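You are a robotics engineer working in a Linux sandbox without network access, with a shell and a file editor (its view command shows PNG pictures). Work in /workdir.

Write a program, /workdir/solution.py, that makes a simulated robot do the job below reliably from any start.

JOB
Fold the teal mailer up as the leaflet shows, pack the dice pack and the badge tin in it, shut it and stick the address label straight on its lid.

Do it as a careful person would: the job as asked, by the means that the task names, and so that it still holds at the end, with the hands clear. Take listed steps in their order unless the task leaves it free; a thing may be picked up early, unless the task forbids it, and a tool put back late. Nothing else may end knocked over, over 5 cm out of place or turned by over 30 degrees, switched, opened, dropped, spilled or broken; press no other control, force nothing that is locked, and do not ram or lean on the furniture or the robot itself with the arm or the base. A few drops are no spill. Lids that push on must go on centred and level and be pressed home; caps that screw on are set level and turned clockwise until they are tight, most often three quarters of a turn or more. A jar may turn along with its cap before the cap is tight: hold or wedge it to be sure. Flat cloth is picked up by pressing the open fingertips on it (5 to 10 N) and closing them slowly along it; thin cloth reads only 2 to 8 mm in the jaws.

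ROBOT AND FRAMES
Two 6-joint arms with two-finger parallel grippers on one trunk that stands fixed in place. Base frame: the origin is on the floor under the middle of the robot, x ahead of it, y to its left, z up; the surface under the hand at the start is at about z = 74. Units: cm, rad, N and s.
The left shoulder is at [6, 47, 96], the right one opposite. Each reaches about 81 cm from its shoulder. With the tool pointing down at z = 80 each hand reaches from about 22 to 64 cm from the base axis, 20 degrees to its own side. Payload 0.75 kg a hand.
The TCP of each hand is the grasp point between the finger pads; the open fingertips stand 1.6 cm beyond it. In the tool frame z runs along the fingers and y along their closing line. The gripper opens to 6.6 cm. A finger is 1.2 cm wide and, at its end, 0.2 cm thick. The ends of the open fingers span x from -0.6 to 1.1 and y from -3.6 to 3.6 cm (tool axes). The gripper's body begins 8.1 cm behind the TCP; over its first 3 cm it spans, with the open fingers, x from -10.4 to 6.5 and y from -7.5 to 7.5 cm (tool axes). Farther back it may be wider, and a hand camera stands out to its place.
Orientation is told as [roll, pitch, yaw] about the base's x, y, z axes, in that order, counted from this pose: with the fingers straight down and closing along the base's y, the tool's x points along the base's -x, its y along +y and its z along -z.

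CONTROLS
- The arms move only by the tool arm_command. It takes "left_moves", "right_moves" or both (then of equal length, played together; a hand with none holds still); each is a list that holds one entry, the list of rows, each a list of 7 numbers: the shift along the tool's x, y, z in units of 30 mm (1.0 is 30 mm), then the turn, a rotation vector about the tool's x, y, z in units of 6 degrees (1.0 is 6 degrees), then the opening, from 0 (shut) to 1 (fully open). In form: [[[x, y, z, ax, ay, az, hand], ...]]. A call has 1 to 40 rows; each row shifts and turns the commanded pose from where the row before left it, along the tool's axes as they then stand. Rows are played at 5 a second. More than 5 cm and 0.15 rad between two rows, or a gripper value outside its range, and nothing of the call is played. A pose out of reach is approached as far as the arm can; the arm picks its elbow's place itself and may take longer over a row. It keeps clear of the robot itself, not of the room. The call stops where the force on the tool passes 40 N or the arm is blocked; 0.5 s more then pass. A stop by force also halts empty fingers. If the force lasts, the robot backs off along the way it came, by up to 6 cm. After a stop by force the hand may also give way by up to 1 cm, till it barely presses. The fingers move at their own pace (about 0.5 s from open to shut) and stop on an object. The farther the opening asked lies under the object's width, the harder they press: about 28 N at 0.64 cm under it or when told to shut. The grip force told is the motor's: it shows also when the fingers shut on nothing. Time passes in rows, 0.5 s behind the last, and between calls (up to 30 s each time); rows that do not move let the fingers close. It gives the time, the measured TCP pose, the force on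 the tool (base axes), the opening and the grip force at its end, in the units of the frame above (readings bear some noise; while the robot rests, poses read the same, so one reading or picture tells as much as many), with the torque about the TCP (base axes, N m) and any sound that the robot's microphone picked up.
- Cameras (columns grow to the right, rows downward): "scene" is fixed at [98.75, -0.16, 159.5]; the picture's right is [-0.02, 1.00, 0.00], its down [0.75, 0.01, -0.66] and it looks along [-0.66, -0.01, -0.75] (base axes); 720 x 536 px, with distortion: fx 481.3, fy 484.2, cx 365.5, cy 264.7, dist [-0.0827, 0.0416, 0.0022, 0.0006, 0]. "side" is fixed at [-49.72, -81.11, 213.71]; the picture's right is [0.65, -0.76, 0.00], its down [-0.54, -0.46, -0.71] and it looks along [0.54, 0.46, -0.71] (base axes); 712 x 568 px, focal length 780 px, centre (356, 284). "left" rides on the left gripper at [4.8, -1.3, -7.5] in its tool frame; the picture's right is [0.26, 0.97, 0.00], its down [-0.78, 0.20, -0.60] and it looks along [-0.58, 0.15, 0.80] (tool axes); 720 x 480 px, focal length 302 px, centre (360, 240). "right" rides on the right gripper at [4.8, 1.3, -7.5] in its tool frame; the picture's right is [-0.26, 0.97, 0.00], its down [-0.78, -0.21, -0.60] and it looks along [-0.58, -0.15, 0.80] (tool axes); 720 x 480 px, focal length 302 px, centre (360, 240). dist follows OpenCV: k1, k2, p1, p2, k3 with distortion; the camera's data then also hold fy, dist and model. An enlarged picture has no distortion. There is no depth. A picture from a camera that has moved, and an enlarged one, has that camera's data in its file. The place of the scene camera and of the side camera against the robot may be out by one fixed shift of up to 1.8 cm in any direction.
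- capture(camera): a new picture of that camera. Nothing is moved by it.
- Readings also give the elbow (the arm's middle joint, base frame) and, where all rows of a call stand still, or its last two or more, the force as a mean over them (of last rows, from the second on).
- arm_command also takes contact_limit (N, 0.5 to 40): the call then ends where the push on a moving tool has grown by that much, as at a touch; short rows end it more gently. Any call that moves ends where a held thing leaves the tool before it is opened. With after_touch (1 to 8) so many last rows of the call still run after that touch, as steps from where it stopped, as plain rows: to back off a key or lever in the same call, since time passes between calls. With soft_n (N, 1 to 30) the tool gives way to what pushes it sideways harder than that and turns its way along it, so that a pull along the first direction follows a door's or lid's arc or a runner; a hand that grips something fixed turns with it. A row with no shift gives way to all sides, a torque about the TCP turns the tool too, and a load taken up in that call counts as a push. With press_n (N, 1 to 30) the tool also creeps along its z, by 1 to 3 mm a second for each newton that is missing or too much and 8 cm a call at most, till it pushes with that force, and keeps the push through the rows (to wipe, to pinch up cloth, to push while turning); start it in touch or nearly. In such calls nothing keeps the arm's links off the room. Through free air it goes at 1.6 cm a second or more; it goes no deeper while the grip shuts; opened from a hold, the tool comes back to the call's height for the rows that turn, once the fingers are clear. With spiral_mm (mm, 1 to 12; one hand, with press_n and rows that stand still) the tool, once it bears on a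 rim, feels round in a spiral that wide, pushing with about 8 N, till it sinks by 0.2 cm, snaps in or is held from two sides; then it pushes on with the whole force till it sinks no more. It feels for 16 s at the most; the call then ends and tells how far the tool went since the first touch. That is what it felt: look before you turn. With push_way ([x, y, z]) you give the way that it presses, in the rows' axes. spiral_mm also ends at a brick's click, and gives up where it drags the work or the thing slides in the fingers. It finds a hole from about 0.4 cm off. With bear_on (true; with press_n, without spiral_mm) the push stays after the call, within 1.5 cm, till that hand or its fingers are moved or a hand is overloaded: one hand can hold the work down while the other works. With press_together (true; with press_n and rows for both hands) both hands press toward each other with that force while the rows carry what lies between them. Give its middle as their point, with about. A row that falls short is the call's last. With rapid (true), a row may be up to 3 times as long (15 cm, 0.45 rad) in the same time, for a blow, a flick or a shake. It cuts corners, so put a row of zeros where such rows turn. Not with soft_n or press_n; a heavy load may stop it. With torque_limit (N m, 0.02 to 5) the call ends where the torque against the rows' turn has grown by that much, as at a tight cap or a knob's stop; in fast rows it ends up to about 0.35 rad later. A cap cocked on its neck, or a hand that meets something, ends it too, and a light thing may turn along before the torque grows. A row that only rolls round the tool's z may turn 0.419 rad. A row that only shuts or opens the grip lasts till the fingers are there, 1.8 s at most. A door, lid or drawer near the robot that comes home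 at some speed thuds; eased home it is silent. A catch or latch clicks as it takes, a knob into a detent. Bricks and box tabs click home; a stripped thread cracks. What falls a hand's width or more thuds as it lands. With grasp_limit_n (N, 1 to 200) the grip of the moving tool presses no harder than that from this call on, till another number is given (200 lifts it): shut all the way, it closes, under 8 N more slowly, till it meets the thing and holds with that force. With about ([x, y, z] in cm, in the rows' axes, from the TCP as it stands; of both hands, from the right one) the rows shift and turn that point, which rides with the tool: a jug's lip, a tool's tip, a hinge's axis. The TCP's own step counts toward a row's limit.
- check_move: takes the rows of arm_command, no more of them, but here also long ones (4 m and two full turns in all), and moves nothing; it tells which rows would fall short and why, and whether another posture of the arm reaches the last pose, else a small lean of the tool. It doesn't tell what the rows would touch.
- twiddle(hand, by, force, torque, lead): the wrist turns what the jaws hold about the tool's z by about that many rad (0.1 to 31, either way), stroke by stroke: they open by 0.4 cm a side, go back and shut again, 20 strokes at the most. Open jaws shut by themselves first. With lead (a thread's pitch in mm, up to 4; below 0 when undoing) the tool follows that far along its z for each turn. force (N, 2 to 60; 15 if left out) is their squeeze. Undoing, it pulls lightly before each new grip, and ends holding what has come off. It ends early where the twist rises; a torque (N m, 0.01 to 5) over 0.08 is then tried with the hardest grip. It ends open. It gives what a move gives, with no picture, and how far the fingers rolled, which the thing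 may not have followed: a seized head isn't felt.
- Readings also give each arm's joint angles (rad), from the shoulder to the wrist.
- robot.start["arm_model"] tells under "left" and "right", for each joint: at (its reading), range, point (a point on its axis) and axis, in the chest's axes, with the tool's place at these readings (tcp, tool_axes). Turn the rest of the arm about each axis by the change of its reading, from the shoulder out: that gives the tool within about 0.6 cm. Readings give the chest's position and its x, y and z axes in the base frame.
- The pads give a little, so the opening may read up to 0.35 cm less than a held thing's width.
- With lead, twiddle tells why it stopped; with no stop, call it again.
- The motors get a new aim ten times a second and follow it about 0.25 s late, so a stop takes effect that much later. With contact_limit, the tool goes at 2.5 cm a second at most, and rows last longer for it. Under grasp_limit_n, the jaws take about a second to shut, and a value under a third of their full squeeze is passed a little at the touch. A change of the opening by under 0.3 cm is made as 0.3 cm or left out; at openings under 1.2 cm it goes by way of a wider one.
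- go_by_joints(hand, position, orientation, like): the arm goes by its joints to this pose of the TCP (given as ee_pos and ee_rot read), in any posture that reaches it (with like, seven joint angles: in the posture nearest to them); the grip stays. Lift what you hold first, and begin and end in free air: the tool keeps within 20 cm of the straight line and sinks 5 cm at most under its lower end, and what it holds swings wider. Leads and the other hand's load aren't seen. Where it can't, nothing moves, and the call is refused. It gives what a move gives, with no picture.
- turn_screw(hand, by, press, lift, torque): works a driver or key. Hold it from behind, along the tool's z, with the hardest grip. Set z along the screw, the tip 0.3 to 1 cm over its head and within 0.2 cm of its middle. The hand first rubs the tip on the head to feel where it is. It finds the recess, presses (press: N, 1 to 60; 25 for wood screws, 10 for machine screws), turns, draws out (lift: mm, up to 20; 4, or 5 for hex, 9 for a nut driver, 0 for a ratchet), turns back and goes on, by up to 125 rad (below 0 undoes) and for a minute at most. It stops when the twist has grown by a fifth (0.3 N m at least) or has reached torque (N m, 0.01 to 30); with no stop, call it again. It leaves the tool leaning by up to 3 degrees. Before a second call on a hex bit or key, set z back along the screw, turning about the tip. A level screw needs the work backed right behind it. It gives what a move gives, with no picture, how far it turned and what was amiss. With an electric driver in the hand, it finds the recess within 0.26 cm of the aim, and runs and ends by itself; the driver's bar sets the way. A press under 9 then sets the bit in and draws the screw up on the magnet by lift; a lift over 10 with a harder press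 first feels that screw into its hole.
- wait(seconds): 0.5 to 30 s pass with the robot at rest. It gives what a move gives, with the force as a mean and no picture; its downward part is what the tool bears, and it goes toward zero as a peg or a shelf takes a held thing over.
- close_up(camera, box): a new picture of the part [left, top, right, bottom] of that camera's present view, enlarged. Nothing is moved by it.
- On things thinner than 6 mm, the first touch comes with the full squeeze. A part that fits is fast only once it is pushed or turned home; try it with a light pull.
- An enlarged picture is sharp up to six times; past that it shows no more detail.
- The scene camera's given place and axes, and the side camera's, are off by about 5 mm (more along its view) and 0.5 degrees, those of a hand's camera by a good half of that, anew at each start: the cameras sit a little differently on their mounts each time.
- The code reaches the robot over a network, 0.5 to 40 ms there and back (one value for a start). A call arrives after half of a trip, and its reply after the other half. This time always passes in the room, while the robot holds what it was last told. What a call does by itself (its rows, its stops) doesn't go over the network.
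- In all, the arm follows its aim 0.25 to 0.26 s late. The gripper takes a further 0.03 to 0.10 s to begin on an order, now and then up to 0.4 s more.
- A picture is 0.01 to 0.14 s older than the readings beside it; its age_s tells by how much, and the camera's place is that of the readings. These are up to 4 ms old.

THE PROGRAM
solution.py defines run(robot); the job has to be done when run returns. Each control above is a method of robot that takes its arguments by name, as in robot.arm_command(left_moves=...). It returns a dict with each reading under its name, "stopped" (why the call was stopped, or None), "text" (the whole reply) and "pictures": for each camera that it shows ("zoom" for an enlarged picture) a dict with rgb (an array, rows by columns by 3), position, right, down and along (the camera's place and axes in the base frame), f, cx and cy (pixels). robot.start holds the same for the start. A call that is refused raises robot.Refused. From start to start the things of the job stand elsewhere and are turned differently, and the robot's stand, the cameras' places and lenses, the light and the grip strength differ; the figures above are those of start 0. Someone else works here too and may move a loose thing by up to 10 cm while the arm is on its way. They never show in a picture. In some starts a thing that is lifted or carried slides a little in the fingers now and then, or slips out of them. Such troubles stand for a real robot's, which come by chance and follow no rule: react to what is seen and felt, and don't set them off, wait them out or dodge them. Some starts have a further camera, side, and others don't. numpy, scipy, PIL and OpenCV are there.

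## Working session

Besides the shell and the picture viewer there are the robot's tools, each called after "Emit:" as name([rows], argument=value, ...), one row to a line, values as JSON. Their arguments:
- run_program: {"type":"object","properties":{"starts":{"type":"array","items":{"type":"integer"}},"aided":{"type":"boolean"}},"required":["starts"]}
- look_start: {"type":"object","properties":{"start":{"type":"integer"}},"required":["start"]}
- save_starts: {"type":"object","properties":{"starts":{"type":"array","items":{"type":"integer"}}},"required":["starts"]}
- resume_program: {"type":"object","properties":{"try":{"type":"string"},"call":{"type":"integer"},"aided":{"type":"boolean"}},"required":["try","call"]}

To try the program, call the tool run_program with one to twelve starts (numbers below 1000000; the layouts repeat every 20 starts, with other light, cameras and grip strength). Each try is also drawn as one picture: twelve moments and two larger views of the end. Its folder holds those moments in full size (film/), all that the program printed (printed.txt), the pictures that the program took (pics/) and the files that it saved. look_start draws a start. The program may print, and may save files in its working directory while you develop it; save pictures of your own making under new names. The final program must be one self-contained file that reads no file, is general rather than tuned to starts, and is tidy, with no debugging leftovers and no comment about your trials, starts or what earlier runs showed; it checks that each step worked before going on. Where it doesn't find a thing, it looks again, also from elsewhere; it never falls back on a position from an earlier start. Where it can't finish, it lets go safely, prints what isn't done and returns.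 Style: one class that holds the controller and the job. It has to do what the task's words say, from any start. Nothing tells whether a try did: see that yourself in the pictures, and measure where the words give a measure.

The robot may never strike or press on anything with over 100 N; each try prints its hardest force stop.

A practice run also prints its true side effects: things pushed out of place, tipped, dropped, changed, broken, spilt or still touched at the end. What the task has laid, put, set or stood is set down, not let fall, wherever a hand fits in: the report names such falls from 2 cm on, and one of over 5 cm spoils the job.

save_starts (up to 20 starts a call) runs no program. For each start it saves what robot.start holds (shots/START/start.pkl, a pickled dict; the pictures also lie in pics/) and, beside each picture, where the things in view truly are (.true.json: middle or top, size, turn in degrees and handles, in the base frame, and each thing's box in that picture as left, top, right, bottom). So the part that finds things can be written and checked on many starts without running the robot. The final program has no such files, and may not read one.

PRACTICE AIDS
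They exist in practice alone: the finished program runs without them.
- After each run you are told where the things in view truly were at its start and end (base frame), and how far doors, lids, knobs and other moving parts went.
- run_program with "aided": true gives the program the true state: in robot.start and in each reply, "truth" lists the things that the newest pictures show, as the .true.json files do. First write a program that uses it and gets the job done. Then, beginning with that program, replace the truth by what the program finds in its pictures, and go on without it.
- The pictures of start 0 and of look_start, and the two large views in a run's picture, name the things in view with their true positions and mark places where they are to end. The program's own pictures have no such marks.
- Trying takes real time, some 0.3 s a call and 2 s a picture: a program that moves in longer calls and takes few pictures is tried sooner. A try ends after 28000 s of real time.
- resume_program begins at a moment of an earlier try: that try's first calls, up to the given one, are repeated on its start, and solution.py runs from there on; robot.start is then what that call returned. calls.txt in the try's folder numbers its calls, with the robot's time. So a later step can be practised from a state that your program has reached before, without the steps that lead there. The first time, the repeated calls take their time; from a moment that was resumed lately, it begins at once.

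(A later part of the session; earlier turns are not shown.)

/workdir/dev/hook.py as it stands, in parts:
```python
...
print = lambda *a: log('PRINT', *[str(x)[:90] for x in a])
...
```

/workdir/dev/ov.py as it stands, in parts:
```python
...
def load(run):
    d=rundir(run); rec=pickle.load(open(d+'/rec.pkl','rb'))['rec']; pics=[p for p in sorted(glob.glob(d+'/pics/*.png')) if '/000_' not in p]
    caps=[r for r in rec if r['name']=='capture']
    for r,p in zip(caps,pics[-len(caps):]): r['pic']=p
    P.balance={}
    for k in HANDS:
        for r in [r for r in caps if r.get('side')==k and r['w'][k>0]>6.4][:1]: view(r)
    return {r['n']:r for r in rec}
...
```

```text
truly, at the start (base frame, cm): teal mailer middle [29.9, 2.8, 74.1], turned -116.0 degrees; dice pack middle [37.8, 39.6, 74.9], turned 93.0 degrees; teal mailer inside top [30.2, 2.7, 74.3], turned -116.0 degrees; badge tin middle [64.3, 34.7, 74.8], turned 91.0 degrees; address label middle [43.0, -32.9, 81.5], turned -124.0 degrees; teal mailer left inner wall middle [38.1, 19.7, 74.1], turned to 0.0 degrees (shut 90.0, open 0.0); teal mailer left wall top middle [36.7, 16.8, 74.1], turned to 0.0 degrees (shut 90.0, open 0.0); teal mailer left outer wall middle [35.3, 13.9, 74.1], turned to -0.0 degrees (shut 90.0, open 0.0); teal mailer left front ear middle [27.5, 16.6, 74.1], turned to -0.0 degrees (shut 90.0, open 0.0); teal mailer left back ear middle [42.3, 9.4, 74.1], turned to 0.0 degrees (shut 90.0, open 0.0); teal mailer back wall middle [37.4, -0.8, 74.1], turned to -0.0 degrees (shut 90.0, open 0.0); teal mailer right back ear middle [32.3, -11.0, 74.1], turned to 0.0 degrees (shut 90.0, open 0.0); teal mailer front wall middle [22.4, 6.5, 74.1], turned to 0.0 degrees (shut 90.0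, open 0.0); teal mailer right lid wing middle [40.3, -13.8, 74.1], turned to 0.0 degrees (shut 90.0, open 0.0); teal mailer lid middle [44.8, -4.4, 74.1], turned to -0.0 degrees (shut 90.0, open 0.0); teal mailer right outer wall middle [24.5, -8.2, 74.1], turned to -0.0 degrees (shut 90.0, open 0.0)
truly, at the end (base frame, cm): teal mailer middle [37.8, 2.5, 74.1], turned -92.0 degrees; dice pack middle [37.7, 6.0, 75.2], turned -2.0 degrees; teal mailer inside top [38.2, 2.5, 74.3], turned -92.0 degrees; badge tin middle [37.6, -0.3, 75.1], turned 74.0 degrees; address label middle [37.5, 0.8, 80.0], turned -92.0 degrees; teal mailer left wall top middle [38.1, 11.5, 80.0], turned to 92.7 degrees (shut 90.0, open 0.0); teal mailer left front ear middle [35.1, 11.6, 77.0], turned to 89.5 degrees (shut 90.0, open 0.0); teal mailer left outer wall middle [38.1, 11.8, 77.1], turned to 89.5 degrees (shut 90.0, open 0.0); teal mailer left lid wing middle [38.2, 10.3, 77.7], turned to 100.0 degrees (shut 90.0, open 0.0); teal mailer left inner wall middle [38.1, 11.1, 77.1], turned to 86.6 degrees (shut 90.0, open 0.0); teal mailer left back ear middle [41.1, 11.4, 76.9], turned to 89.5 degrees (shut 90.0, open 0.0); label feeder middle [47.0, -35.6, 77.7], turned -124.0 degrees; teal mailer right wall top middle [37.5, -6.5, 80.0], turned to 93.5 degrees (shut 90.0, open 0.0); teal mailer right outer wall middle [37.5, -6.9, 77.1], turned to 89.5 degrees (shut 90.0, open 0.0); teal mailer lid middle [37.9, 2.5, 79.8], turned to 91.5 degrees (shut 90.0, open 0.0); teal mailer right inner wall middle [37.6, -6.2, 77.1], turned to 85.8 degrees (shut 90.0, open 0.0)
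truly, parts that move: teal mailer left inner wall turns from 90 (shut) to 0 (open) degrees: 0 at the start, -0.1 to 105.3 on the way, 86.6 at the end; teal mailer left wall top turns from 90 (shut) to 0 (open) degrees: 0 at the start, -0.5 to 95 on the way, 92.7 at the end; teal mailer left outer wall turns from 90 (shut) to 0 (open) degrees: -0 at the start, -0 to 90.5 on the way, 89.5 at the end; teal mailer left front ear turns from 90 (shut) to 0 (open) degrees: -0 at the start, -69.2 to 161.5 on the way, 89.5 at the end; teal mailer left back ear turns from 90 (shut) to 0 (open) degrees: 0 at the start, -77.2 to 147.4 on the way, 89.5 at the end; teal mailer back wall turns from 90 (shut) to 0 (open) degrees: -0 at the start, -0.1 to 162.3 on the way, 91 at the end; teal mailer right back ear turns from 90 (shut) to 0 (open) degrees: 0 at the start, -77.2 to 140.3 on the way, 89.5 at the end; teal mailer front wall turns from 90 (shut) to 0 (open) degrees: 0 at the start, 0 to 160 on the way, 89.4 at the end

start 166: the program ran to its end; ended at 1143 s after 414 calls; force stops 0; side effects: none; picture: runs/117_start166/film.png
truly, at the start (base frame, cm): teal mailer middle [32.2, -1.2, 74.1], turned -113.0 degrees; dice pack middle [42.4, 33.5, 74.9], turned 9.0 degrees; teal mailer inside top [32.5, -1.3, 74.3], turned -113.0 degrees; badge tin middle [57.3, 32.7, 74.8], turned -35.0 degrees; address label middle [37.5, -49.5, 81.5], turned -79.0 degrees; teal mailer left inner wall middle [39.6, 16.1, 74.1], turned to 0.0 degrees (shut 90.0, open 0.0); teal mailer left wall top middle [38.4, 13.1, 74.1], turned to 0.0 degrees (shut 90.0, open 0.0); teal mailer right back ear middle [35.2, -14.9, 74.1], turned to 0.0 degrees (shut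 90.0, open 0.0); teal mailer right outer wall middle [27.3, -12.5, 74.1], turned to -0.0 degrees (shut 90.0, open 0.0); teal mailer left front ear middle [29.1, 12.5, 74.1], turned to -0.0 degrees (shut 90.0, open 0.0); teal mailer left outer wall middle [37.0, 10.1, 74.1], turned to -0.0 degrees (shut 90.0, open 0.0); teal mailer right wall top middle [26.0, -15.5, 74.1], turned to 0.0 degrees (shut 90.0, open 0.0); teal mailer right inner wall middle [24.7, -18.4, 74.1], turned to 0.0 degrees (shut 90.0, open 0.0); teal mailer right lid wing middle [43.3, -17.3, 74.1], turned to 0.0 degrees (shut 90.0, open 0.0); teal mailer back wall middle [39.8, -4.5, 74.1], turned to -0.0 degrees (shut 90.0, open 0.0); teal mailer right front ear middle [20.1, -8.3, 74.1], turned to -0.0 degrees (shut 90.0, open 0.0)
truly, at the end (base frame, cm): teal mailer middle [37.8, 2.6, 74.1], turned -88.0 degrees; dice pack middle [36.4, 6.0, 75.2], turned -178.0 degrees; teal mailer inside top [38.2, 2.6, 74.3], turned -88.0 degrees; badge tin middle [37.5, -0.5, 75.1], turned 8.0 degrees; address label middle [37.5, 0.7, 80.0], turned -88.0 degrees; teal mailer left wall top middle [37.4, 11.6, 80.0], turned to 93.1 degrees (shut 90.0, open 0.0); teal mailer left front ear middle [34.4, 11.5, 77.0], turned to 89.5 degrees (shut 90.0, open 0.0); teal mailer left outer wall middle [37.4, 11.9, 77.1], turned to 89.5 degrees (shut 90.0, open 0.0); teal mailer left inner wall middle [37.4, 11.2, 77.1], turned to 86.2 degrees (shut 90.0, open 0.0); teal mailer left lid wing middle [37.6, 10.4, 77.7], turned to 100.0 degrees (shut 90.0, open 0.0); teal mailer left back ear middle [40.4, 11.7, 76.9], turned to 89.5 degrees (shut 90.0, open 0.0); teal mailer right wall top middle [38.1, -6.4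, 80.0], turned to 93.5 degrees (shut 90.0, open 0.0); teal mailer right front ear middle [35.0, -6.5, 77.0], turned to 89.5 degrees (shut 90.0, open 0.0); teal mailer right outer wall middle [38.1, -6.8, 77.1], turned to 89.5 degrees (shut 90.0, open 0.0); teal mailer right inner wall middle [38.1, -6.0, 77.1], turned to 85.8 degrees (shut 90.0, open 0.0); teal mailer right lid wing middle [38.1, -5.2, 77.7], turned to 99.9 degrees (shut 90.0, open 0.0)
truly, parts that move: teal mailer left inner wall turns from 90 (shut) to 0 (open) degrees: 0 at the start, -1 to 106.2 on the way, 86.2 at the end; teal mailer left wall top turns from 90 (shut) to 0 (open) degrees: 0 at the start, -0.9 to 94.8 on the way, 93.1 at the end; teal mailer right back ear turns from 90 (shut) to 0 (open) degrees: 0 at the start, -77.4 to 146.1 on the way, 89.5 at the end; teal mailer right outer wall turns from 90 (shut) to 0 (open) degrees: -0 at the start, -4.3 to 90.4 on the way, 89.5 at the end; teal mailer left front ear turns from 90 (shut) to 0 (open) degrees: -0 at the start, -45.4 to 165.3 on the way, 89.5 at the end; teal mailer left outer wall turns from 90 (shut) to 0 (open) degrees: -0 at the start, -0 to 90.5 on the way, 89.5 at the end; teal mailer right wall top turns from 90 (shut) to 0 (open) degrees: 0 at the start, -0.7 to 98.7 on the way, 93.5 at the end; teal mailer right inner wall turns from 90 (shut) to 0 (open) degrees: 0 at the start, 0 to 109.5 on the way, 85.8 at the end

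start 137: the program ran to its end; ended at 1091 s after 383 calls; force stops 0; side effects: none; picture: runs/117_start137/film.png
truly, at the start (base frame, cm): teal mailer middle [27.7, -2.0, 74.1], turned -76.0 degrees; dice pack middle [38.9, 36.6, 74.9], turned 100.0 degrees; teal mailer inside top [28.1, -1.9, 74.3], turned -76.0 degrees; badge tin middle [62.2, 31.9, 74.8], turned 169.0 degrees; address label middle [45.2, -48.6, 81.5], turned -107.0 degrees; teal mailer left lid wing middle [41.4, 12.0, 74.1], turned to 0.0 degrees (shut 90.0, open 0.0); teal mailer right outer wall middle [30.7, -13.9, 74.1], turned to -0.0 degrees (shut 90.0, open 0.0); teal mailer left back ear middle [33.0, 11.0, 74.1], turned to 0.0 degrees (shut 90.0, open 0.0); teal mailer right back ear middle [38.4, -11.1, 74.1], turned to 0.0 degrees (shut 90.0, open 0.0); teal mailer right wall top middle [31.4, -17.1, 74.1], turned to 0.0 degrees (shut 90.0, open 0.0); teal mailer right inner wall middle [32.2, -20.2, 74.1], turned to 0.0 degrees (shut 90.0, open 0.0); teal mailer left inner wall middle [23.3, 16.3, 74.1], turned to 0.0 degrees (shut 90.0, open 0.0); teal mailer left wall top middle [24.0, 13.2, 74.1], turned to 0.0 degrees (shut 90.0, open 0.0); teal mailer right front ear middle [22.5, -15.0, 74.1], turned to -0.0 degrees (shut 90.0, open 0.0); teal mailer back wall middle [35.9, 0.0, 74.1], turned to -0.0 degrees (shut 90.0, open 0.0); teal mailer left outer wall middle [24.8, 10.0, 74.1], turned to -0.0 degrees (shut 90.0, open 0.0)
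truly, at the end (base frame, cm): teal mailer middle [37.2, 1.7, 74.1], turned -92.0 degrees; dice pack middle [36.9, 5.3, 75.2], turned -1.0 degrees; teal mailer inside top [37.6, 1.7, 74.3], turned -92.0 degrees; badge tin middle [36.5, -1.2, 75.1], turned -150.0 degrees; address label middle [36.8, 0.1, 80.0], turned -92.0 degrees; teal mailer left wall top middle [37.5, 10.7, 80.0], turned to 91.8 degrees (shut 90.0, open 0.0); teal mailer left front ear middle [34.4, 10.8, 77.0], turned to 89.5 degrees (shut 90.0, open 0.0); teal mailer left outer wall middle [37.5, 11.1, 77.1], turned to 89.5 degrees (shut 90.0, open 0.0); teal mailer right wall top middle [37.0, -7.3, 80.0], turned to 93.4 degrees (shut 90.0, open 0.0); teal mailer left inner wall middle [37.5, 10.3, 77.1], turned to 87.5 degrees (shut 90.0, open 0.0); teal mailer left lid wing middle [37.5, 9.5, 77.7], turned to 100.1 degrees (shut 90.0, open 0.0); teal mailer left back ear middle [40.5, 10.6, 76.9], turned to 89.5 degrees (shut 90.0, open 0.0); teal mailer right front ear middle [33.9, -7.2, 77.0], turned to 89.5 degrees (shut 90.0, open 0.0); teal mailer right outer wall middle [37.0, -7.6, 77.1], turned to 89.5 degrees (shut 90.0, open 0.0); teal mailer right inner wall middle [37.0, -6.9, 77.1], turned to 85.9 degrees (shut 90.0, open 0.0); teal mailer right lid wing middle [37.1, -6.1, 77.7], turned to 100.2 degrees (shut 90.0, open 0.0)
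truly, parts that move: teal mailer left lid wing turns from 90 (shut) to 0 (open) degrees: 0 at the start, -4.7 to 172 on the way, 100.1 at the end; teal mailer right outer wall turns from 90 (shut) to 0 (open) degrees: -0 at the start, -3.9 to 90.5 on the way, 89.5 at the end; teal mailer left back ear turns from 90 (shut) to 0 (open) degrees: 0 at the start, -76.3 to 149.1 on the way, 89.5 at the end; teal mailer right back ear turns from 90 (shut) to 0 (open) degrees: 0 at the start, -76.3 to 146.3 on the way, 89.5 at the end; teal mailer right wall top turns from 90 (shut) to 0 (open) degrees: 0 at the start, -0.9 to 99 on the way, 93.4 at the end; teal mailer right inner wall turns from 90 (shut) to 0 (open) degrees: 0 at the start, 0 to 110.6 on the way, 85.9 at the end; teal mailer left inner wall turns from 90 (shut) to 0 (open) degrees: 0 at the start, -0.2 to 111.2 on the way, 87.5 at the end; teal mailer left wall top turns from 90 (shut) to 0 (open) degrees: 0 at the start, -0.5 to 94.2 on the way, 91.8 at the end

start 83: the program ran to its end; ended at 1122 s after 395 calls; force stops 1, the hardest at 40 N; side effects: none; picture: runs/117_start83/film.png
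truly, at the start (base frame, cm): teal mailer middle [28.5, 1.1, 74.1], turned -72.0 degrees; dice pack middle [57.3, 46.5, 74.9], turned -69.0 degrees; teal mailer inside top [28.9, 1.2, 74.3], turned -72.0 degrees; badge tin middle [42.8, 43.5, 74.8], turned -7.0 degrees; address label middle [38.6, -39.0, 81.5], turned -59.0 degrees; teal mailer right outer wall middle [32.4, -10.6, 74.1], turned to -0.0 degrees (shut 90.0, open 0.0); teal mailer right back ear middle [39.9, -7.1, 74.1], turned to 0.0 degrees (shut 90.0, open 0.0); teal mailer right wall top middle [33.4, -13.7, 74.1], turned to 0.0 degrees (shut 90.0, open 0.0); teal mailer back wall middle [36.5, 3.7, 74.1], turned to -0.0 degrees (shut 90.0, open 0.0); teal mailer right inner wall middle [34.4, -16.8, 74.1], turned to 0.0 degrees (shut 90.0, open 0.0); teal mailer right front ear middle [24.3, -12.3, 74.1], turned to -0.0 degrees (shut 90.0, open 0.0); teal mailer right lid wing middle [47.5, -3.5, 74.1], turned to 0.0 degrees (shut 90.0, open 0.0); teal mailer front wall middle [20.6, -1.5, 74.1], turned to 0.0 degrees (shut 90.0, open 0.0); teal mailer lid middle [44.2, 6.3, 74.1], turned to -0.0 degrees (shut 90.0, open 0.0); teal mailer left back ear middle [32.8, 14.5, 74.1], turned to 0.0 degrees (shut 90.0, open 0.0); teal mailer left outer wall middle [24.7, 12.8, 74.1], turned to -0.0 degrees (shut 90.0, open 0.0)
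truly, at the end (base frame, cm): teal mailer middle [37.8, 2.1, 74.1], turned -90.0 degrees; teal mailer inside top [38.2, 2.1, 74.3], turned -90.0 degrees; badge tin middle [37.8, -0.8, 75.1], turned -86.0 degrees; address label middle [37.7, 0.4, 80.0], turned -91.0 degrees; teal mailer left wall top middle [37.8, 11.1, 80.0], turned to 92.8 degrees (shut 90.0, open 0.0); label feeder middle [42.7, -36.5, 77.7], turned -59.0 degrees; teal mailer left front ear middle [34.8, 11.1, 77.0], turned to 89.5 degrees (shut 90.0, open 0.0); teal mailer left outer wall middle [37.8, 11.5, 77.1], turned to 89.5 degrees (shut 90.0, open 0.0); teal mailer left lid wing middle [37.9, 9.9, 77.7], turned to 100.0 degrees (shut 90.0, open 0.0); teal mailer left inner wall middle [37.8, 10.8, 77.1], turned to 86.5 degrees (shut 90.0, open 0.0); teal mailer right wall top middle [37.8, -6.9, 80.0], turned to 93.1 degrees (shut 90.0, open 0.0); teal mailer left back ear middle [40.8, 11.1, 76.9], turned to 89.5 degrees (shut 90.0, open 0.0); teal mailer right front ear middle [34.7, -6.9, 77.0], turned to 89.5 degrees (shut 90.0, open 0.0); teal mailer right outer wall middle [37.8, -7.2, 77.1], turned to 89.5 degrees (shut 90.0, open 0.0); teal mailer right inner wall middle [37.8, -6.5, 77.1], turned to 86.2 degrees (shut 90.0, open 0.0); teal mailer right lid wing middle [37.9, -5.7, 77.7], turned to 100.3 degrees (shut 90.0, open 0.0)
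truly, parts that move: teal mailer right outer wall turns from 90 (shut) to 0 (open) degrees: -0 at the start, -2.9 to 90.5 on the way, 89.5 at the end; teal mailer right back ear turns from 90 (shut) to 0 (open) degrees: 0 at the start, -71.9 to 152.1 on the way, 89.5 at the end; teal mailer right wall top turns from 90 (shut) to 0 (open) degrees: 0 at the start, -0.7 to 98.5 on the way, 93.1 at the end; teal mailer back wall turns from 90 (shut) to 0 (open) degrees: -0 at the start, -0.1 to 160.8 on the way, 91 at the end; teal mailer right inner wall turns from 90 (shut) to 0 (open) degrees: 0 at the start, 0 to 109.9 on the way, 86.2 at the end; teal mailer right front ear turns from 90 (shut) to 0 (open) degrees: -0 at the start, -71.3 to 163.5 on the way, 89.5 at the end; teal mailer right lid wing turns from 90 (shut) to 0 (open) degrees: 0 at the start, 0 to 172 on the way, 100.3 at the end; teal mailer front wall turns from 90 (shut) to 0 (open) degrees: 0 at the start, 0 to 160.7 on the way, 89.4 at the end
```

```bash
cd /workdir; dev/l 117_start103 11 14 | cut -c1-200; dev/l 117_start83 11 14 | cut -c1-200;  dev/l 117_start83 | grep -n STOP
```

```text
/workdir/runs/117_start103
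== 11 packing @276 t=780 cpu=85
278   tin met 0.96 [0.3 -0.1 0.0]
281   tin met 0.99 [-0.1 0 0.0]
289   tin met 0.99 [0.0 0.0 0.0]
293 look_inside [0.3 -0.1 -1.1] 392 85 13 |
295   pack met 0.96 [0.1 -0.2 -0.1]
298   pack met 0.99 [0.0 -0.1 -0.2]
307   pack met 0.95 [0 0.1 0.1]
311 look_inside [0.2 -0.1 -1.2] 434 92 19 |
== 12 folding the wings @311 t=862 cpu=88
323 leave [0.2 0.0 0] 466 96 22 | l 3/4 llw 103/100
335 leave [0.3 -0.1 -0.8] 456 94 19 | l 1/5 rlw 104/100
== 13 shutting the lid @335 t=938 cpu=94
349 crease_tuck [0.3 -0.2 -0.9] 377 88 21 | l -2/1 tf 44/43
363 leave [0.2 -0.3 -1.1] 407 89 12 | l 52/54 tf 41/43 rlw 112/99
374 reopen [0.2 -0.1 -0.4] 470 89 24 | l 10/12 tf 117/43 rlw 105/99
381 leave [0.1 0 0.0] 388 93 22 | l 14/14 tf 49/49
395 leave [0.3 -0.2 -0.6] 417 90 7 | l 52/54 tf 42/43 llw 110/99
406 reopen [0.2 -0.2 -1.0] 366 82 21 | l 13/12 tf 40/43 llw 104/99
413 leave [0.1 -0.2 0.2] 387 88 29 | l 14/14 tf 49/50
427 leave [0.1 -0.1 -1.1] 406 91 10 | l 54/54 tf 42/43 llw 110/99
438 reopen [0.3 -0.2 0] 475 81 21 | l 10/11 tf 114/43
443 STOP row 6 (left hand): the held thing left the tool; the commanded p shut_lid<next_step<shut
455 leave [0.2 0.1 0.2] 391 82 13 | l 59/57 tf 116/-40
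PRINT Not done: shutting the lid sticking the label on (the card does not stay as it should).
END 461 t 1396.5
/workdir/runs/117_start83
== 11 packing @267 t=735 cpu=80
269   tin met 0.94 [0.3 0.0 0.0]
272   tin met 0.99 [0.1 0.0 0.0]
280   tin met 0.99 [0.0 0.1 0.0]
284 look_inside [0.1 0.1 0.2] 431 96 11 |
286   pack met 0.97 [0.3 -0.1 -0.2]
289   pack met 0.99 [0.2 -0.1 0]
298   pack met 0.97 [-0.1 0.1 0.1]
302 look_inside [0.1 0.1 0.3] 438 96 17 |
== 12 folding the wings @302 t=817 cpu=83
314 leave [0.1 0.1 0] 434 91 21 | l 3/1 llw 105/100
326 leave [0.0 0.2 0.7] 449 95 18 | l 1/1 rlw 103/100
== 13 shutting the lid @326 t=894 cpu=88
340 crease_tuck [0.0 0.1 0.6] 414 95 20 | l -1/-0 tf 48/46
346 STOP row 11 (left hand): the held thing left the tool; the commanded  shut_lid<next_step<shut
357 leave [0.0 0.0 -0.1] 423 93 7 | l 85/91 tf 96/88
== 14 sticking the label on @357 t=1000 cpu=97
359   label met 0.75 [0.2 0.2 0.3]
361   label met 0.98 [0.2 0.1 0.3]
368   label met 0.74 [37.3 0.4 269.7]
368 label off [0.2 -0.4] -0.2 true [0.3 -0.5 4.5 1.0]
378 leave [0.1 0.1 0] 460 95 36 |
380   label met 0.98 [0.1 0.0 -0.7]
380 label off [0 0.2] -0.7 true [-0.1 0.2 -0.1 0.0]
387 leave [0.1 0.2 -0.1] 449 95 35 |
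389   label met 0.98 [0.0 0 0.4]
389 label off [0.1 0.1] -0.5 true [-0.1 0.2 -0.1 -1.0]
PRINT The mailer is folded packed shut and labelled.
END 395 t 1122.0
26:154 STOP row 7 (left hand): the force on the tool passed its limit at 40  pry<pry_side<fold_side
60:346 STOP row 11 (left hand): the held thing left the tool; the commanded  shut_lid<next_step<shut
```

View /workdir/runs/117_start103/film.png

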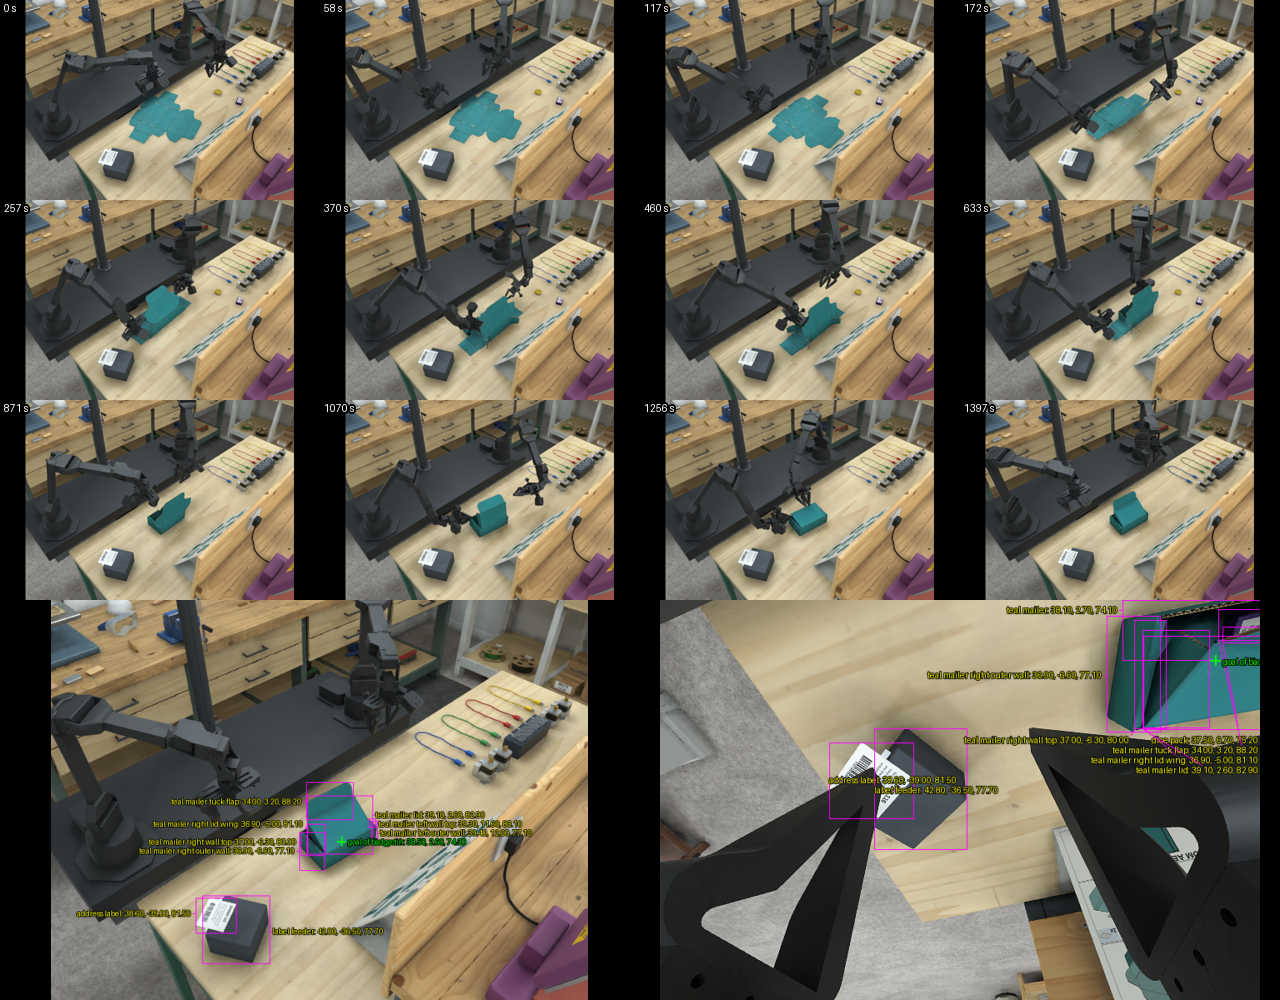

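```bash
cd /workdir && dev/l 117_start103 0 10 | cut -c1-170; dev/rd 117_start103 349 362 L; cat dev/mk | head -40
```

```text
/workdir/runs/117_start103
== 0 finding the mailer @0 t=0 cpu=0
19 cal agree 0.89 edges [129 119 162 185 110 77 93 73 140 175] box [28.9 1.2 -72.0] gauge [0.4 0.1 0.0]
22 calibrate [0.1 0 0] 371 96 3 |
== 1 making room @22 t=43 cpu=13
24   pack met 0.56 [0.7 -0.1 -0.2]
26   pack met 0.97 [0.2 -0.2 -0.2]
28   tin met 0.93 [0.4 -0.2 0.0]
30   tin met 0.96 [0.4 -0.1 0.0]
== 2 laying the mailer square @31 t=58 cpu=14
42 drag [0.1 -0.1 0.1] 482 97 4 |
55 cal agree 0.85 edges [229 192 125 115 167 160 138 126] box [32.2 2.1 -85.6] gauge [0.5 0.1 0.4]
58 calibrate [0.1 0.0 0] 481 97 2 |
== 3 folding the back wall @58 t=117 cpu=30
82 raise_back [0.1 0.0 -0.7] 340 96 3 | bw 55/48 l 10/14 lbe -3/0 rbe -2/0
89 drag [0.1 0.1 -0.9] 374 94 1 | bw 52/48 l 9/14 lbe -4/0 rbe -3/0
106 raise_back [0.1 0.0 -0.2] 366 94 2 | bw 60/48 l 6/11 lbe -2/0 rbe -3/0
119 set_back [0.0 0 0.1] 469 94 4 | bw 96/97 l 14/16 lbe -42/-36 rbe -41/-36
== 4 folding the front wall @119 t=316 cpu=50
128 drag [0.1 0.0 -0.3] 468 95 2 | bw 90/97
144 raise_front [0.0 0.0 -0.3] 445 94 5 | fw 18/17 bw 90/91 lfe 21/21
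163 set_front [0.2 -0.2 -0.9] 562 95 8 | fw 91/93 lfe -29/-32 rfe -32/-32
== 5 folding the left ears @163 t=444 cpu=58
168 fold_ears_in [0.0 -0.2 0.0] 255 96 3 |
179 fold_ears [0.1 -0.3 0.1] 300 98 3 | bw 82/84 lfe 86/90 lbe 84/85
== 6 raising the left wall @179 t=494 cpu=64
188 pry_side [0.0 -0.3 0.1] 296 97 4 | low 12/12
195 leave [0 -0.2 -0.8] 304 96 3 | low 45/44
203 leave [0.0 -0.2 -0.8] 335 97 6 | low 42/45 lwt 53/37 liw 0/14
== 7 locking the left wall @203 t=551 cpu=68
207 CLICK roll_side<lock_side<_run_code
214 leave [0.2 -0.2 -0.4] 300 90 3 | l 14/11 low 89/90 lwt 94/93 liw 94/86
== 8 folding the right ears @216 t=607 cpu=72
221 fold_ears_in [0.3 0.3 -0.4] 244 86 8 | bw 87/88 l 9/11 lbe 90/90
232 fold_ears [0.3 0.5 -0.1] 278 89 7 | l 14/11 rfe 92/91 rbe 92/92
== 9 raising the right wall @232 t=651 cpu=78
241 pry_side [0.0 0.0 -0.8] 290 96 7 | row 11/11
252 leave [0.3 0.3 -1.0] 300 94 7 | l 0/1 row 49/90
255 fold_side [0.0 0.1 -0.7] 203 97 7 |
263 leave [0.2 0.3 0] 286 96 8 | row 48/50 rwt 44/41
== 10 locking the right wall @263 t=725 cpu=82
267 CLICK roll_side<lock_side<_run_code
274 leave [0.2 0.2 -0.2] 265 93 6 | row 90/90 rwt 93/93 riw 94/86
350 swing 992 | L w6.59 F -1 -1 2 @ -19.2 -4.4 22.0 e -0.2 -0.2 -0.0
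351 press_strip 995 | L w6.59 F -1 -1 0 @ -19.2 -4.4 22.0 e -0.2 -0.2 -0.0
352 swing 1002 | L w6.59 F -4 9 -2 @ -14.7 -3.0 23.9 e -0.2 0.1 0.1
353 shut_lid 1010 | L w5.00 F -15 16 10 @ -2.8 1.4 15.8 e -0.3 0.1 0.8
354 shut_lid 1016 | L w3.04 F -2 1 5 @ -2.7 -2.2 8.3 e -0.2 0.4 0.1
355 shut_lid 1020 | L w3.07 F -7 13 3 @ -2.8 -1.7 8.1 e -0.3 0.4 0.2
356 release_str 1021 | L w3.07 F -5 11 2 @ -2.8 -1.7 8.1 e -0.3 0.4 0.2
357 shut_lid 1026 | L w2.96 F -8 9 15 @ -2.7 -2.0 6.5 e -0.2 0.3 0.6
358 wait 1032 | L w2.96 F -6 7 14 @ -2.8 -1.9 6.4 e -0.3 0.4 0.5
359 swing 1036 | L w2.96 F -5 6 14 @ -2.7 -1.9 6.5 e -0.2 0.4 0.6
360 leave 1038 | L w3.04 F 10 -14 -2 @ -4.0 -4.0 14.1 e 0.0 0.0 0.1
361 swing 1042 | L w6.59 F 11 -2 -3 @ -19.1 -4.0 22.1 e -0.1 0.2 0.1
#!/usr/bin/env python3
# mk final | mk [first last [run]]  (run: resume from that run's mark of stage first)
import sys,glob,pickle,base64
src=''.join(open(f).read() for f in sorted(glob.glob('/workdir/src/*.py')))
import os
a=sys.argv[1:]; peek=[int(x) if x.isdigit() else x for x in os.environ.get('PEEK','').split(',') if x]
if a!=['final']:
    first,last=(int(a[0]),int(a[1])) if a else (0,99); st=''
    if len(a)>2:
        d=glob.glob(f'/workdir/runs/{a[2]}*')[0]; m=pickle.load(open(d+'/rec.pkl','rb'))['marks'][a[3] if len(a)>3 else first]; st=base64.b64encode(pickle.dumps(m)).decode(); print(d.split('/')[-1],'call',m['n'])
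    src+=open('/workdir/dev/hook.py').read()+f'\nSTATE={st!r}\nFIRST,LAST,VERBOSE={first},{last},0\nPEEK={peek!r}\n'
if os.environ.get('X') and a!=['final']: src+=open('/workdir/dev/'+os.environ['X']+'.py').read()
open('/workdir/solution.py','w').write(src); compile(src,'solution.py','exec')
```

```bash
cd /workdir; dev/s 117
```

```text
117_start103 FAIL 0:1 1:0 2:2 3:4 4:3 5:2 6:3 7:1 8:2 9:4 10:1 11:2 12:2 13:10 END 461 t 1396.5 []
      [13] Not done: shutting the lid sticking the label on (the card does not stay as it should).
117_start106 OK 0:1 1:0 2:3 3:3 4:3 5:2 6:3 7:1 8:2 9:4 10:1 11:2 12:2 13:2 14:2 END 387 t 1107.0 ['381 label off [0.1 0.1] 0.2 true [-0.1 -0.2 -0.1 0.0]']
117_start121 OK 0:1 1:1 2:3 3:3 4:3 5:2 6:3 7:1 8:2 9:4 10:1 11:2 12:2 13:2 14:2 END 416 t 1158.1 ['410 label off [-0.1 0.3] -0.6 true [-0.1 0.7 -0.1 0.0]']
117_start136 OK 0:1 1:0 2:2 3:3 4:3 5:2 6:3 7:1 8:2 9:4 10:1 11:2 12:2 13:2 14:2 END 391 t 1091.0 ['385 label off [0.2 0.4] -0.5 true [0.2 0.5 -0.1 -1.0]']
117_start137 OK 0:1 1:0 2:2 3:3 4:3 5:2 6:3 7:1 8:2 9:4 10:1 11:2 12:2 13:2 14:2 END 383 t 1091.3 ['377 label off [-0.1 0.0] -1.0 true [-0.2 0 -0.1 0.0]']
117_start158 OK 0:1 1:1 2:2 3:3 4:3 5:2 6:3 7:1 8:2 9:4 10:1 11:2 12:2 13:2 14:2 END 426 t 1179.4 ['420 label off [0.1 0.0] -0.4 true [0.0 0 -0.1 0.0]']
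117_start159 OK 0:1 1:0 2:2 3:3 4:3 5:2 6:3 7:1 8:2 9:4 10:1 11:2 12:2 13:2 14:2 END 389 t 1092.2 ['383 label off [-0.3 0.2] 0.6 true [-0.2 0.3 -0.1 1.0]']
117_start166 OK 0:1 1:0 2:3 3:3 4:3 5:2 6:5 7:1 8:2 9:4 10:1 11:2 12:2 13:2 14:2 END 414 t 1143.1 ['408 label off [0 0.2] -0.2 true [0.1 -0.1 -0.1 0.0]']
117_start172 OK 0:1 1:0 2:2 3:3 4:5 5:2 6:3 7:1 8:2 9:4 10:1 11:3 12:2 13:2 14:2 END 440 t 1253.1 ['434 label off [-0.1 0.3] -1.4 true [0 0.5 -0.1 -1.0]']
      [11] the badge tin was missed
117_start173 OK 0:1 1:0 2:3 3:3 4:3 5:2 6:3 7:1 8:2 9:4 10:1 11:2 12:2 13:2 14:2 END 390 t 1091.2 ['384 label off [0.1 0.1] -0.8 true [-0.1 0.1 -0.1 0.0]']
117_start175 OK 0:1 1:2 2:3 3:3 4:3 5:2 6:3 7:1 8:2 9:4 10:1 11:2 12:2 13:2 14:2 END 454 t 1220.5 ['448 label off [0.1 0.2] -0.4 true [0.0 0.2 -0.1 0.0]']
      [1] the badge tin was missed
117_start83 OK 0:1 1:0 2:2 3:3 4:3 5:2 6:4 7:1 8:2 9:4 10:1 11:2 12:2 13:2 14:2 END 395 t 1122.0 ['389 label off [0.1 0.1] -0.5 true [-0.1 0.2 -0.1 -1.0]']
      [6] 154 STOP row 7 (left hand):  40  pry<pry_side<fold_side
```

```bash
cd /workdir && python3 - <<'E'
import pickle,glob,numpy as np
for d in sorted(glob.glob('runs/117_*')+glob.glob('runs/112_*')+glob.glob('runs/107_*')):
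    rec=pickle.load(open(d+'/rec.pkl','rb'))['rec']
    rs=[r for r in rec if r['where'].startswith('shut_lid') and r['name']=='arm_command']
    sv=[r for r in rec if 'after' in r and rs and r['n']<rs[0]['n']]
    if not rs: continue
    s=sv[-1]; m=s['T']['teal mailer']; 
    print(d[5:].replace('start',''),'box',np.round(s['after'][0]*[1,1,57.3],1),'l %.0f/%.0f b %.0f/%.0f'%(s['after'][1]['lid'],s['TF']['lid'],s['after'][1]['back'],s['TF']['back']),*['w%.2f %s'%(r['w'][0],np.round(r['tip'][0]-r['goal'][0],1)[1:]) for r in rs[:4]])
E
PEEK=shut_lid,6,right dev/mk 13 13 117_start103 s349
```

```text
107_64 box [ 37.4   2.3 -89.4] l -1/-1 b 89/89 w4.95 [0.4 0.7] w3.15 [0.1 0.3] w3.01 [0.4 1. ] w3.04 [0.1 0.2]
107_65 box [ 37.8   2.7 -89.9] l -4/-1 b 91/89 w5.03 [0.7 0.7] w3.09 [3.9 5.7] w3.16 [-0.2  0.2] w3.03 [0.2 0.8]
107_66 box [ 37.3   2.3 -90.5] l 1/0 b 89/89 w5.03 [0.  0.3] w3.15 [0.2 0.2] w3.04 [0.7 1. ] w3.07 [0.2 0.2]
107_67 box [ 37.8   2.6 -91.2] l -1/-1 b 89/89 w5.02 [0.1 0.2] w3.19 [0.1 0.1] w3.08 [0.2 0.7] w3.08 [0.1 0. ]
107_68 box [ 37.7   2.5 -89.1] l -4/-0 b 92/89 w4.97 [0.2 0.6] w3.02 [4.4 6.1] w3.02 [0.  0.3] w2.95 [0.3 0.4]
107_69 box [ 37.6   2.2 -91.6] l -2/-1 b 90/89 w5.05 [0.2 0.4] w3.22 [0.2 0.4] w3.10 [0.5 0.8] w3.10 [0.1 0.1]
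107_70 box [ 37.6   2.2 -91.2] l -1/-1 b 89/89 w4.96 [-0.1  0.2] w3.16 [0.  0.2] w3.02 [0.3 0.6] w3.05 [0.1 0.1]
107_71 box [ 37.9   2.2 -90.1] l -4/-1 b 92/89 w4.99 [0.2 0.5] w3.23 [0.  0.2] w3.07 [0.2 0.5] w3.10 [0.2 0.2]
112_72 box [ 37.6   2.2 -89.3] l -4/-1 b 91/89 w4.98 [0.3 0.6] w3.19 [4.1 6. ] w3.05 [0.7 0.1] w2.94 [0.1 0.1]
112_73 box [ 37.3   2.5 -90.2] l -1/-0 b 90/89 w5.02 [0.  0.2] w3.19 [-0.1  0.2] w3.04 [0.1 0.4] w3.08 [0.  0.1]
112_74 box [ 37.5   2.1 -91.4] l -3/-1 b 90/89 w4.99 [0.3 0.6] w3.02 [0.2 0.4] w2.90 [0.2 0.4] w3.19 [ 0.1 -0.1]
112_75 box [ 37.3   2.2 -91.1] l -0/-1 b 88/89 w5.01 [ 0.2 -0. ] w3.19 [ 0.2 -0.2] w3.08 [0.3 0.8] w3.08 [-0.1  0.2]
112_76 box [ 37.5   2.3 -90.8] l -2/-1 b 90/89 w4.98 [0.3 0.4] w3.19 [0.1 0.2] w3.04 [0.2 0.3] w3.08 [0.2 0.2]
112_77 box [ 37.8   2.4 -90. ] l -3/-1 b 90/89 w4.99 [0.3 0.3] w3.13 [4.3 5.8] w3.15 [-0.1  0.2] w3.06 [0.1 0.7]
112_78 box [ 37.5   2.5 -90.9] l -4/-1 b 91/89 w5.02 [0.3 0.2] w3.15 [ 0.1 -0.1] w3.08 [0.5 0.5] w3.08 [0.1 0.1]
112_79 box [ 37.6   2.2 -90.3] l -0/-1 b 89/89 w5.03 [0.3 0.6] w3.33 [3.3 5.2] w3.20 [-0.2  0.2] w3.08 [0.2 1. ]
112_80 box [ 37.3   2.4 -89.9] l -1/-1 b 89/89 w5.06 [0.1 0.2] w3.04 [0.1 0.5] w2.98 [ 0.3 -0.1] w3.23 [0.4 0.1]
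112_81 box [ 37.8   2.2 -91.1] l 4/4 b 89/89 w4.97 [0.2 0.3] w3.17 [0.1 0. ] w3.06 [0.3 0.2] w3.06 [0.1 0.1]
112_82 box [ 37.8   2.6 -89.7] l -1/-1 b 90/89 w5.02 [0.  0.1] w3.16 [-0. -0.] w3.04 [0.5 1.1] w3.04 [0. 0.]
117_103 box [ 38.2   1.9 -90.6] l -2/1 b 92/89 w5.00 [0.1 0.8] w3.04 [0.4 0.1] w3.07 [0.4 0.2] w2.96 [0.3 0.6]
117_106 box [ 37.3   2.4 -88.9] l -1/-1 b 89/89 w5.00 [0.5 0.4] w3.15 [0.2 0.1] w3.04 [0.5 0.6] w3.04 [0.2 0.2]
117_121 box [ 38.5   2.  -88.2] l -3/1 b 91/89 w5.01 [0.3 0.3] w3.11 [-0. -0.] w3.05 [0.4 0.7] w3.05 [0.1 0.2]
117_136 box [ 37.6   2.6 -87.7] l 0/-1 b 88/89 w5.00 [-0.   0.5] w3.08 [4.2 5.8] w3.01 [-0.1  0.1] w3.22 [0.2 0.2]
117_137 box [ 37.4   2.2 -90.9] l -1/-1 b 90/89 w5.02 [0.2 0.6] w2.99 [-0.   0.5] w3.21 [0.1 0.5] w3.20 [-0.1 -0. ]
117_158 box [ 37.1   2.6 -90.8] l 1/1 b 89/89 w5.02 [-0.1  0. ] w3.07 [3.8 5.7] w3.16 [0.1 0.1] w3.02 [0.7 1.3]
117_159 box [ 37.5   2.6 -90.9] l -3/-1 b 90/89 w5.00 [0.3 0.3] w3.14 [ 0.  -0.1] w3.04 [0.5 0.7] w3.08 [0.1 0.2]
117_166 box [ 37.3   2.6 -87.9] l 2/1 b 88/89 w5.00 [0.  0.7] w3.15 [-0.1  0.5] w3.04 [0.3 1.3] w3.04 [0.  0.1]
117_172 box [ 37.3   2.2 -90.8] l -1/-1 b 89/89 w5.02 [0.4 0.5] w3.25 [0.1 0.4] w2.98 [0.4 0.9] w3.00 [0.  0.1]
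117_173 box [ 37.5   2.2 -91.6] l -3/-0 b 91/89 w5.00 [0.5 0.4] w3.13 [-0.1  0.1] w3.08 [0.2 0.4] w3.13 [0.1 0.2]
117_175 box [ 37.6   2.7 -89.6] l -3/-1 b 90/89 w4.93 [0.3 0.5] w3.18 [0.3 0.4] w3.08 [0.8 0.8] w3.11 [0.5 0.1]
117_83 box [ 37.7   2.3 -89.4] l -1/-0 b 90/89 w4.96 [0.4 0.1] w3.20 [0.1 0. ] w3.10 [0.3 0.2] w3.10 [0.2 0.1]
117_start103 call 349
```

Emit:
resume_program(try="117_start103", call=349, aided=true)

```text
start 103: the program ran to its end; ended at 1488 s after 262 calls; force stops 0; side effects: none; picture: runs/118_start103/film.png
truly, at the start (base frame, cm): teal mailer middle [28.5, 1.1, 74.1], turned -72.0 degrees; dice pack middle [57.3, 46.5, 74.9], turned -69.0 degrees; teal mailer inside top [28.9, 1.2, 74.3], turned -72.0 degrees; badge tin middle [42.8, 43.5, 74.8], turned -7.0 degrees; address label middle [38.6, -39.0, 81.5], turned -59.0 degrees; teal mailer right outer wall middle [32.4, -10.6, 74.1], turned to -0.0 degrees (shut 90.0, open 0.0); teal mailer right back ear middle [39.9, -7.1, 74.1], turned to 0.0 degrees (shut 90.0, open 0.0); teal mailer right wall top middle [33.4, -13.7, 74.1], turned to 0.0 degrees (shut 90.0, open 0.0); teal mailer right inner wall middle [34.4, -16.8, 74.1], turned to 0.0 degrees (shut 90.0, open 0.0); teal mailer left lid wing middle [41.0, 16.1, 74.1], turned to 0.0 degrees (shut 90.0, open 0.0); teal mailer right front ear middle [24.3, -12.3, 74.1], turned to -0.0 degrees (shut 90.0, open 0.0); teal mailer back wall middle [36.5, 3.7, 74.1], turned to -0.0 degrees (shut 90.0, open 0.0); teal mailer right lid wing middle [47.5, -3.5, 74.1], turned to 0.0 degrees (shut 90.0, open 0.0); teal mailer front wall middle [20.6, -1.5, 74.1], turned to 0.0 degrees (shut 90.0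, open 0.0); teal mailer left back ear middle [32.8, 14.5, 74.1], turned to 0.0 degrees (shut 90.0, open 0.0); teal mailer lid middle [44.2, 6.3, 74.1], turned to -0.0 degrees (shut 90.0, open 0.0)
truly, at the end (base frame, cm): teal mailer middle [34.2, 4.4, 74.1], turned -87.0 degrees; dice pack middle [33.9, 8.1, 75.2], turned 3.0 degrees; teal mailer inside top [34.6, 4.4, 74.3], turned -87.0 degrees; badge tin middle [34.3, 2.1, 75.1], turned -81.0 degrees; address label middle [38.6, -39.0, 81.5], turned -59.0 degrees; teal mailer left lid wing middle [36.4, 12.4, 85.0], turned to 99.0 degrees (shut 90.0, open 0.0); teal mailer tuck flap middle [36.2, 4.5, 92.2], turned to 38.4 degrees (shut 90.0, open 0.0); teal mailer left wall top middle [33.8, 13.4, 80.0], turned to 90.9 degrees (shut 90.0, open 0.0); teal mailer left outer wall middle [33.7, 13.7, 77.1], turned to 89.5 degrees (shut 90.0, open 0.0); teal mailer left inner wall middle [33.8, 13.0, 77.1], turned to 88.4 degrees (shut 90.0, open 0.0); teal mailer left back ear middle [36.8, 13.6, 77.0], turned to 89.5 degrees (shut 90.0, open 0.0); teal mailer lid middle [38.9, 4.7, 85.2], turned to 9.6 degrees (shut 90.0, open 0.0); label feeder middle [42.8, -36.5, 77.7], turned -59.0 degrees; teal mailer right lid wing middle [37.2, -3.3, 85.0], turned to 100.0 degrees (shut 90.0, open 0.0); teal mailer right wall top middle [34.7, -4.6, 80.0], turned to 92.6 degrees (shut 90.0, open 0.0); teal mailer right outer wall middle [34.8, -4.9, 77.1], turned to 89.5 degrees (shut 90.0, open 0.0)
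truly, parts that move: teal mailer right outer wall turns from 90 (shut) to 0 (open) degrees: -0 at the start, -4.1 to 90.5 on the way, 89.5 at the end; teal mailer right back ear turns from 90 (shut) to 0 (open) degrees: 0 at the start, -74.8 to 161.9 on the way, 89.5 at the end; teal mailer right wall top turns from 90 (shut) to 0 (open) degrees: 0 at the start, -0.8 to 99.1 on the way, 92.6 at the end; teal mailer right inner wall turns from 90 (shut) to 0 (open) degrees: 0 at the start, 0 to 109.6 on the way, 86.7 at the end; teal mailer left lid wing turns from 90 (shut) to 0 (open) degrees: 0 at the start, -7.1 to 171.5 on the way, 99 at the end; teal mailer right front ear turns from 90 (shut) to 0 (open) degrees: -0 at the start, -66.2 to 159.2 on the way, 89.5 at the end; teal mailer back wall turns from 90 (shut) to 0 (open) degrees: -0 at the start, -0.1 to 161.7 on the way, 89.3 at the end; teal mailer right lid wing turns from 90 (shut) to 0 (open) degrees: 0 at the start, 0 to 172 on the way, 100 at the end
```

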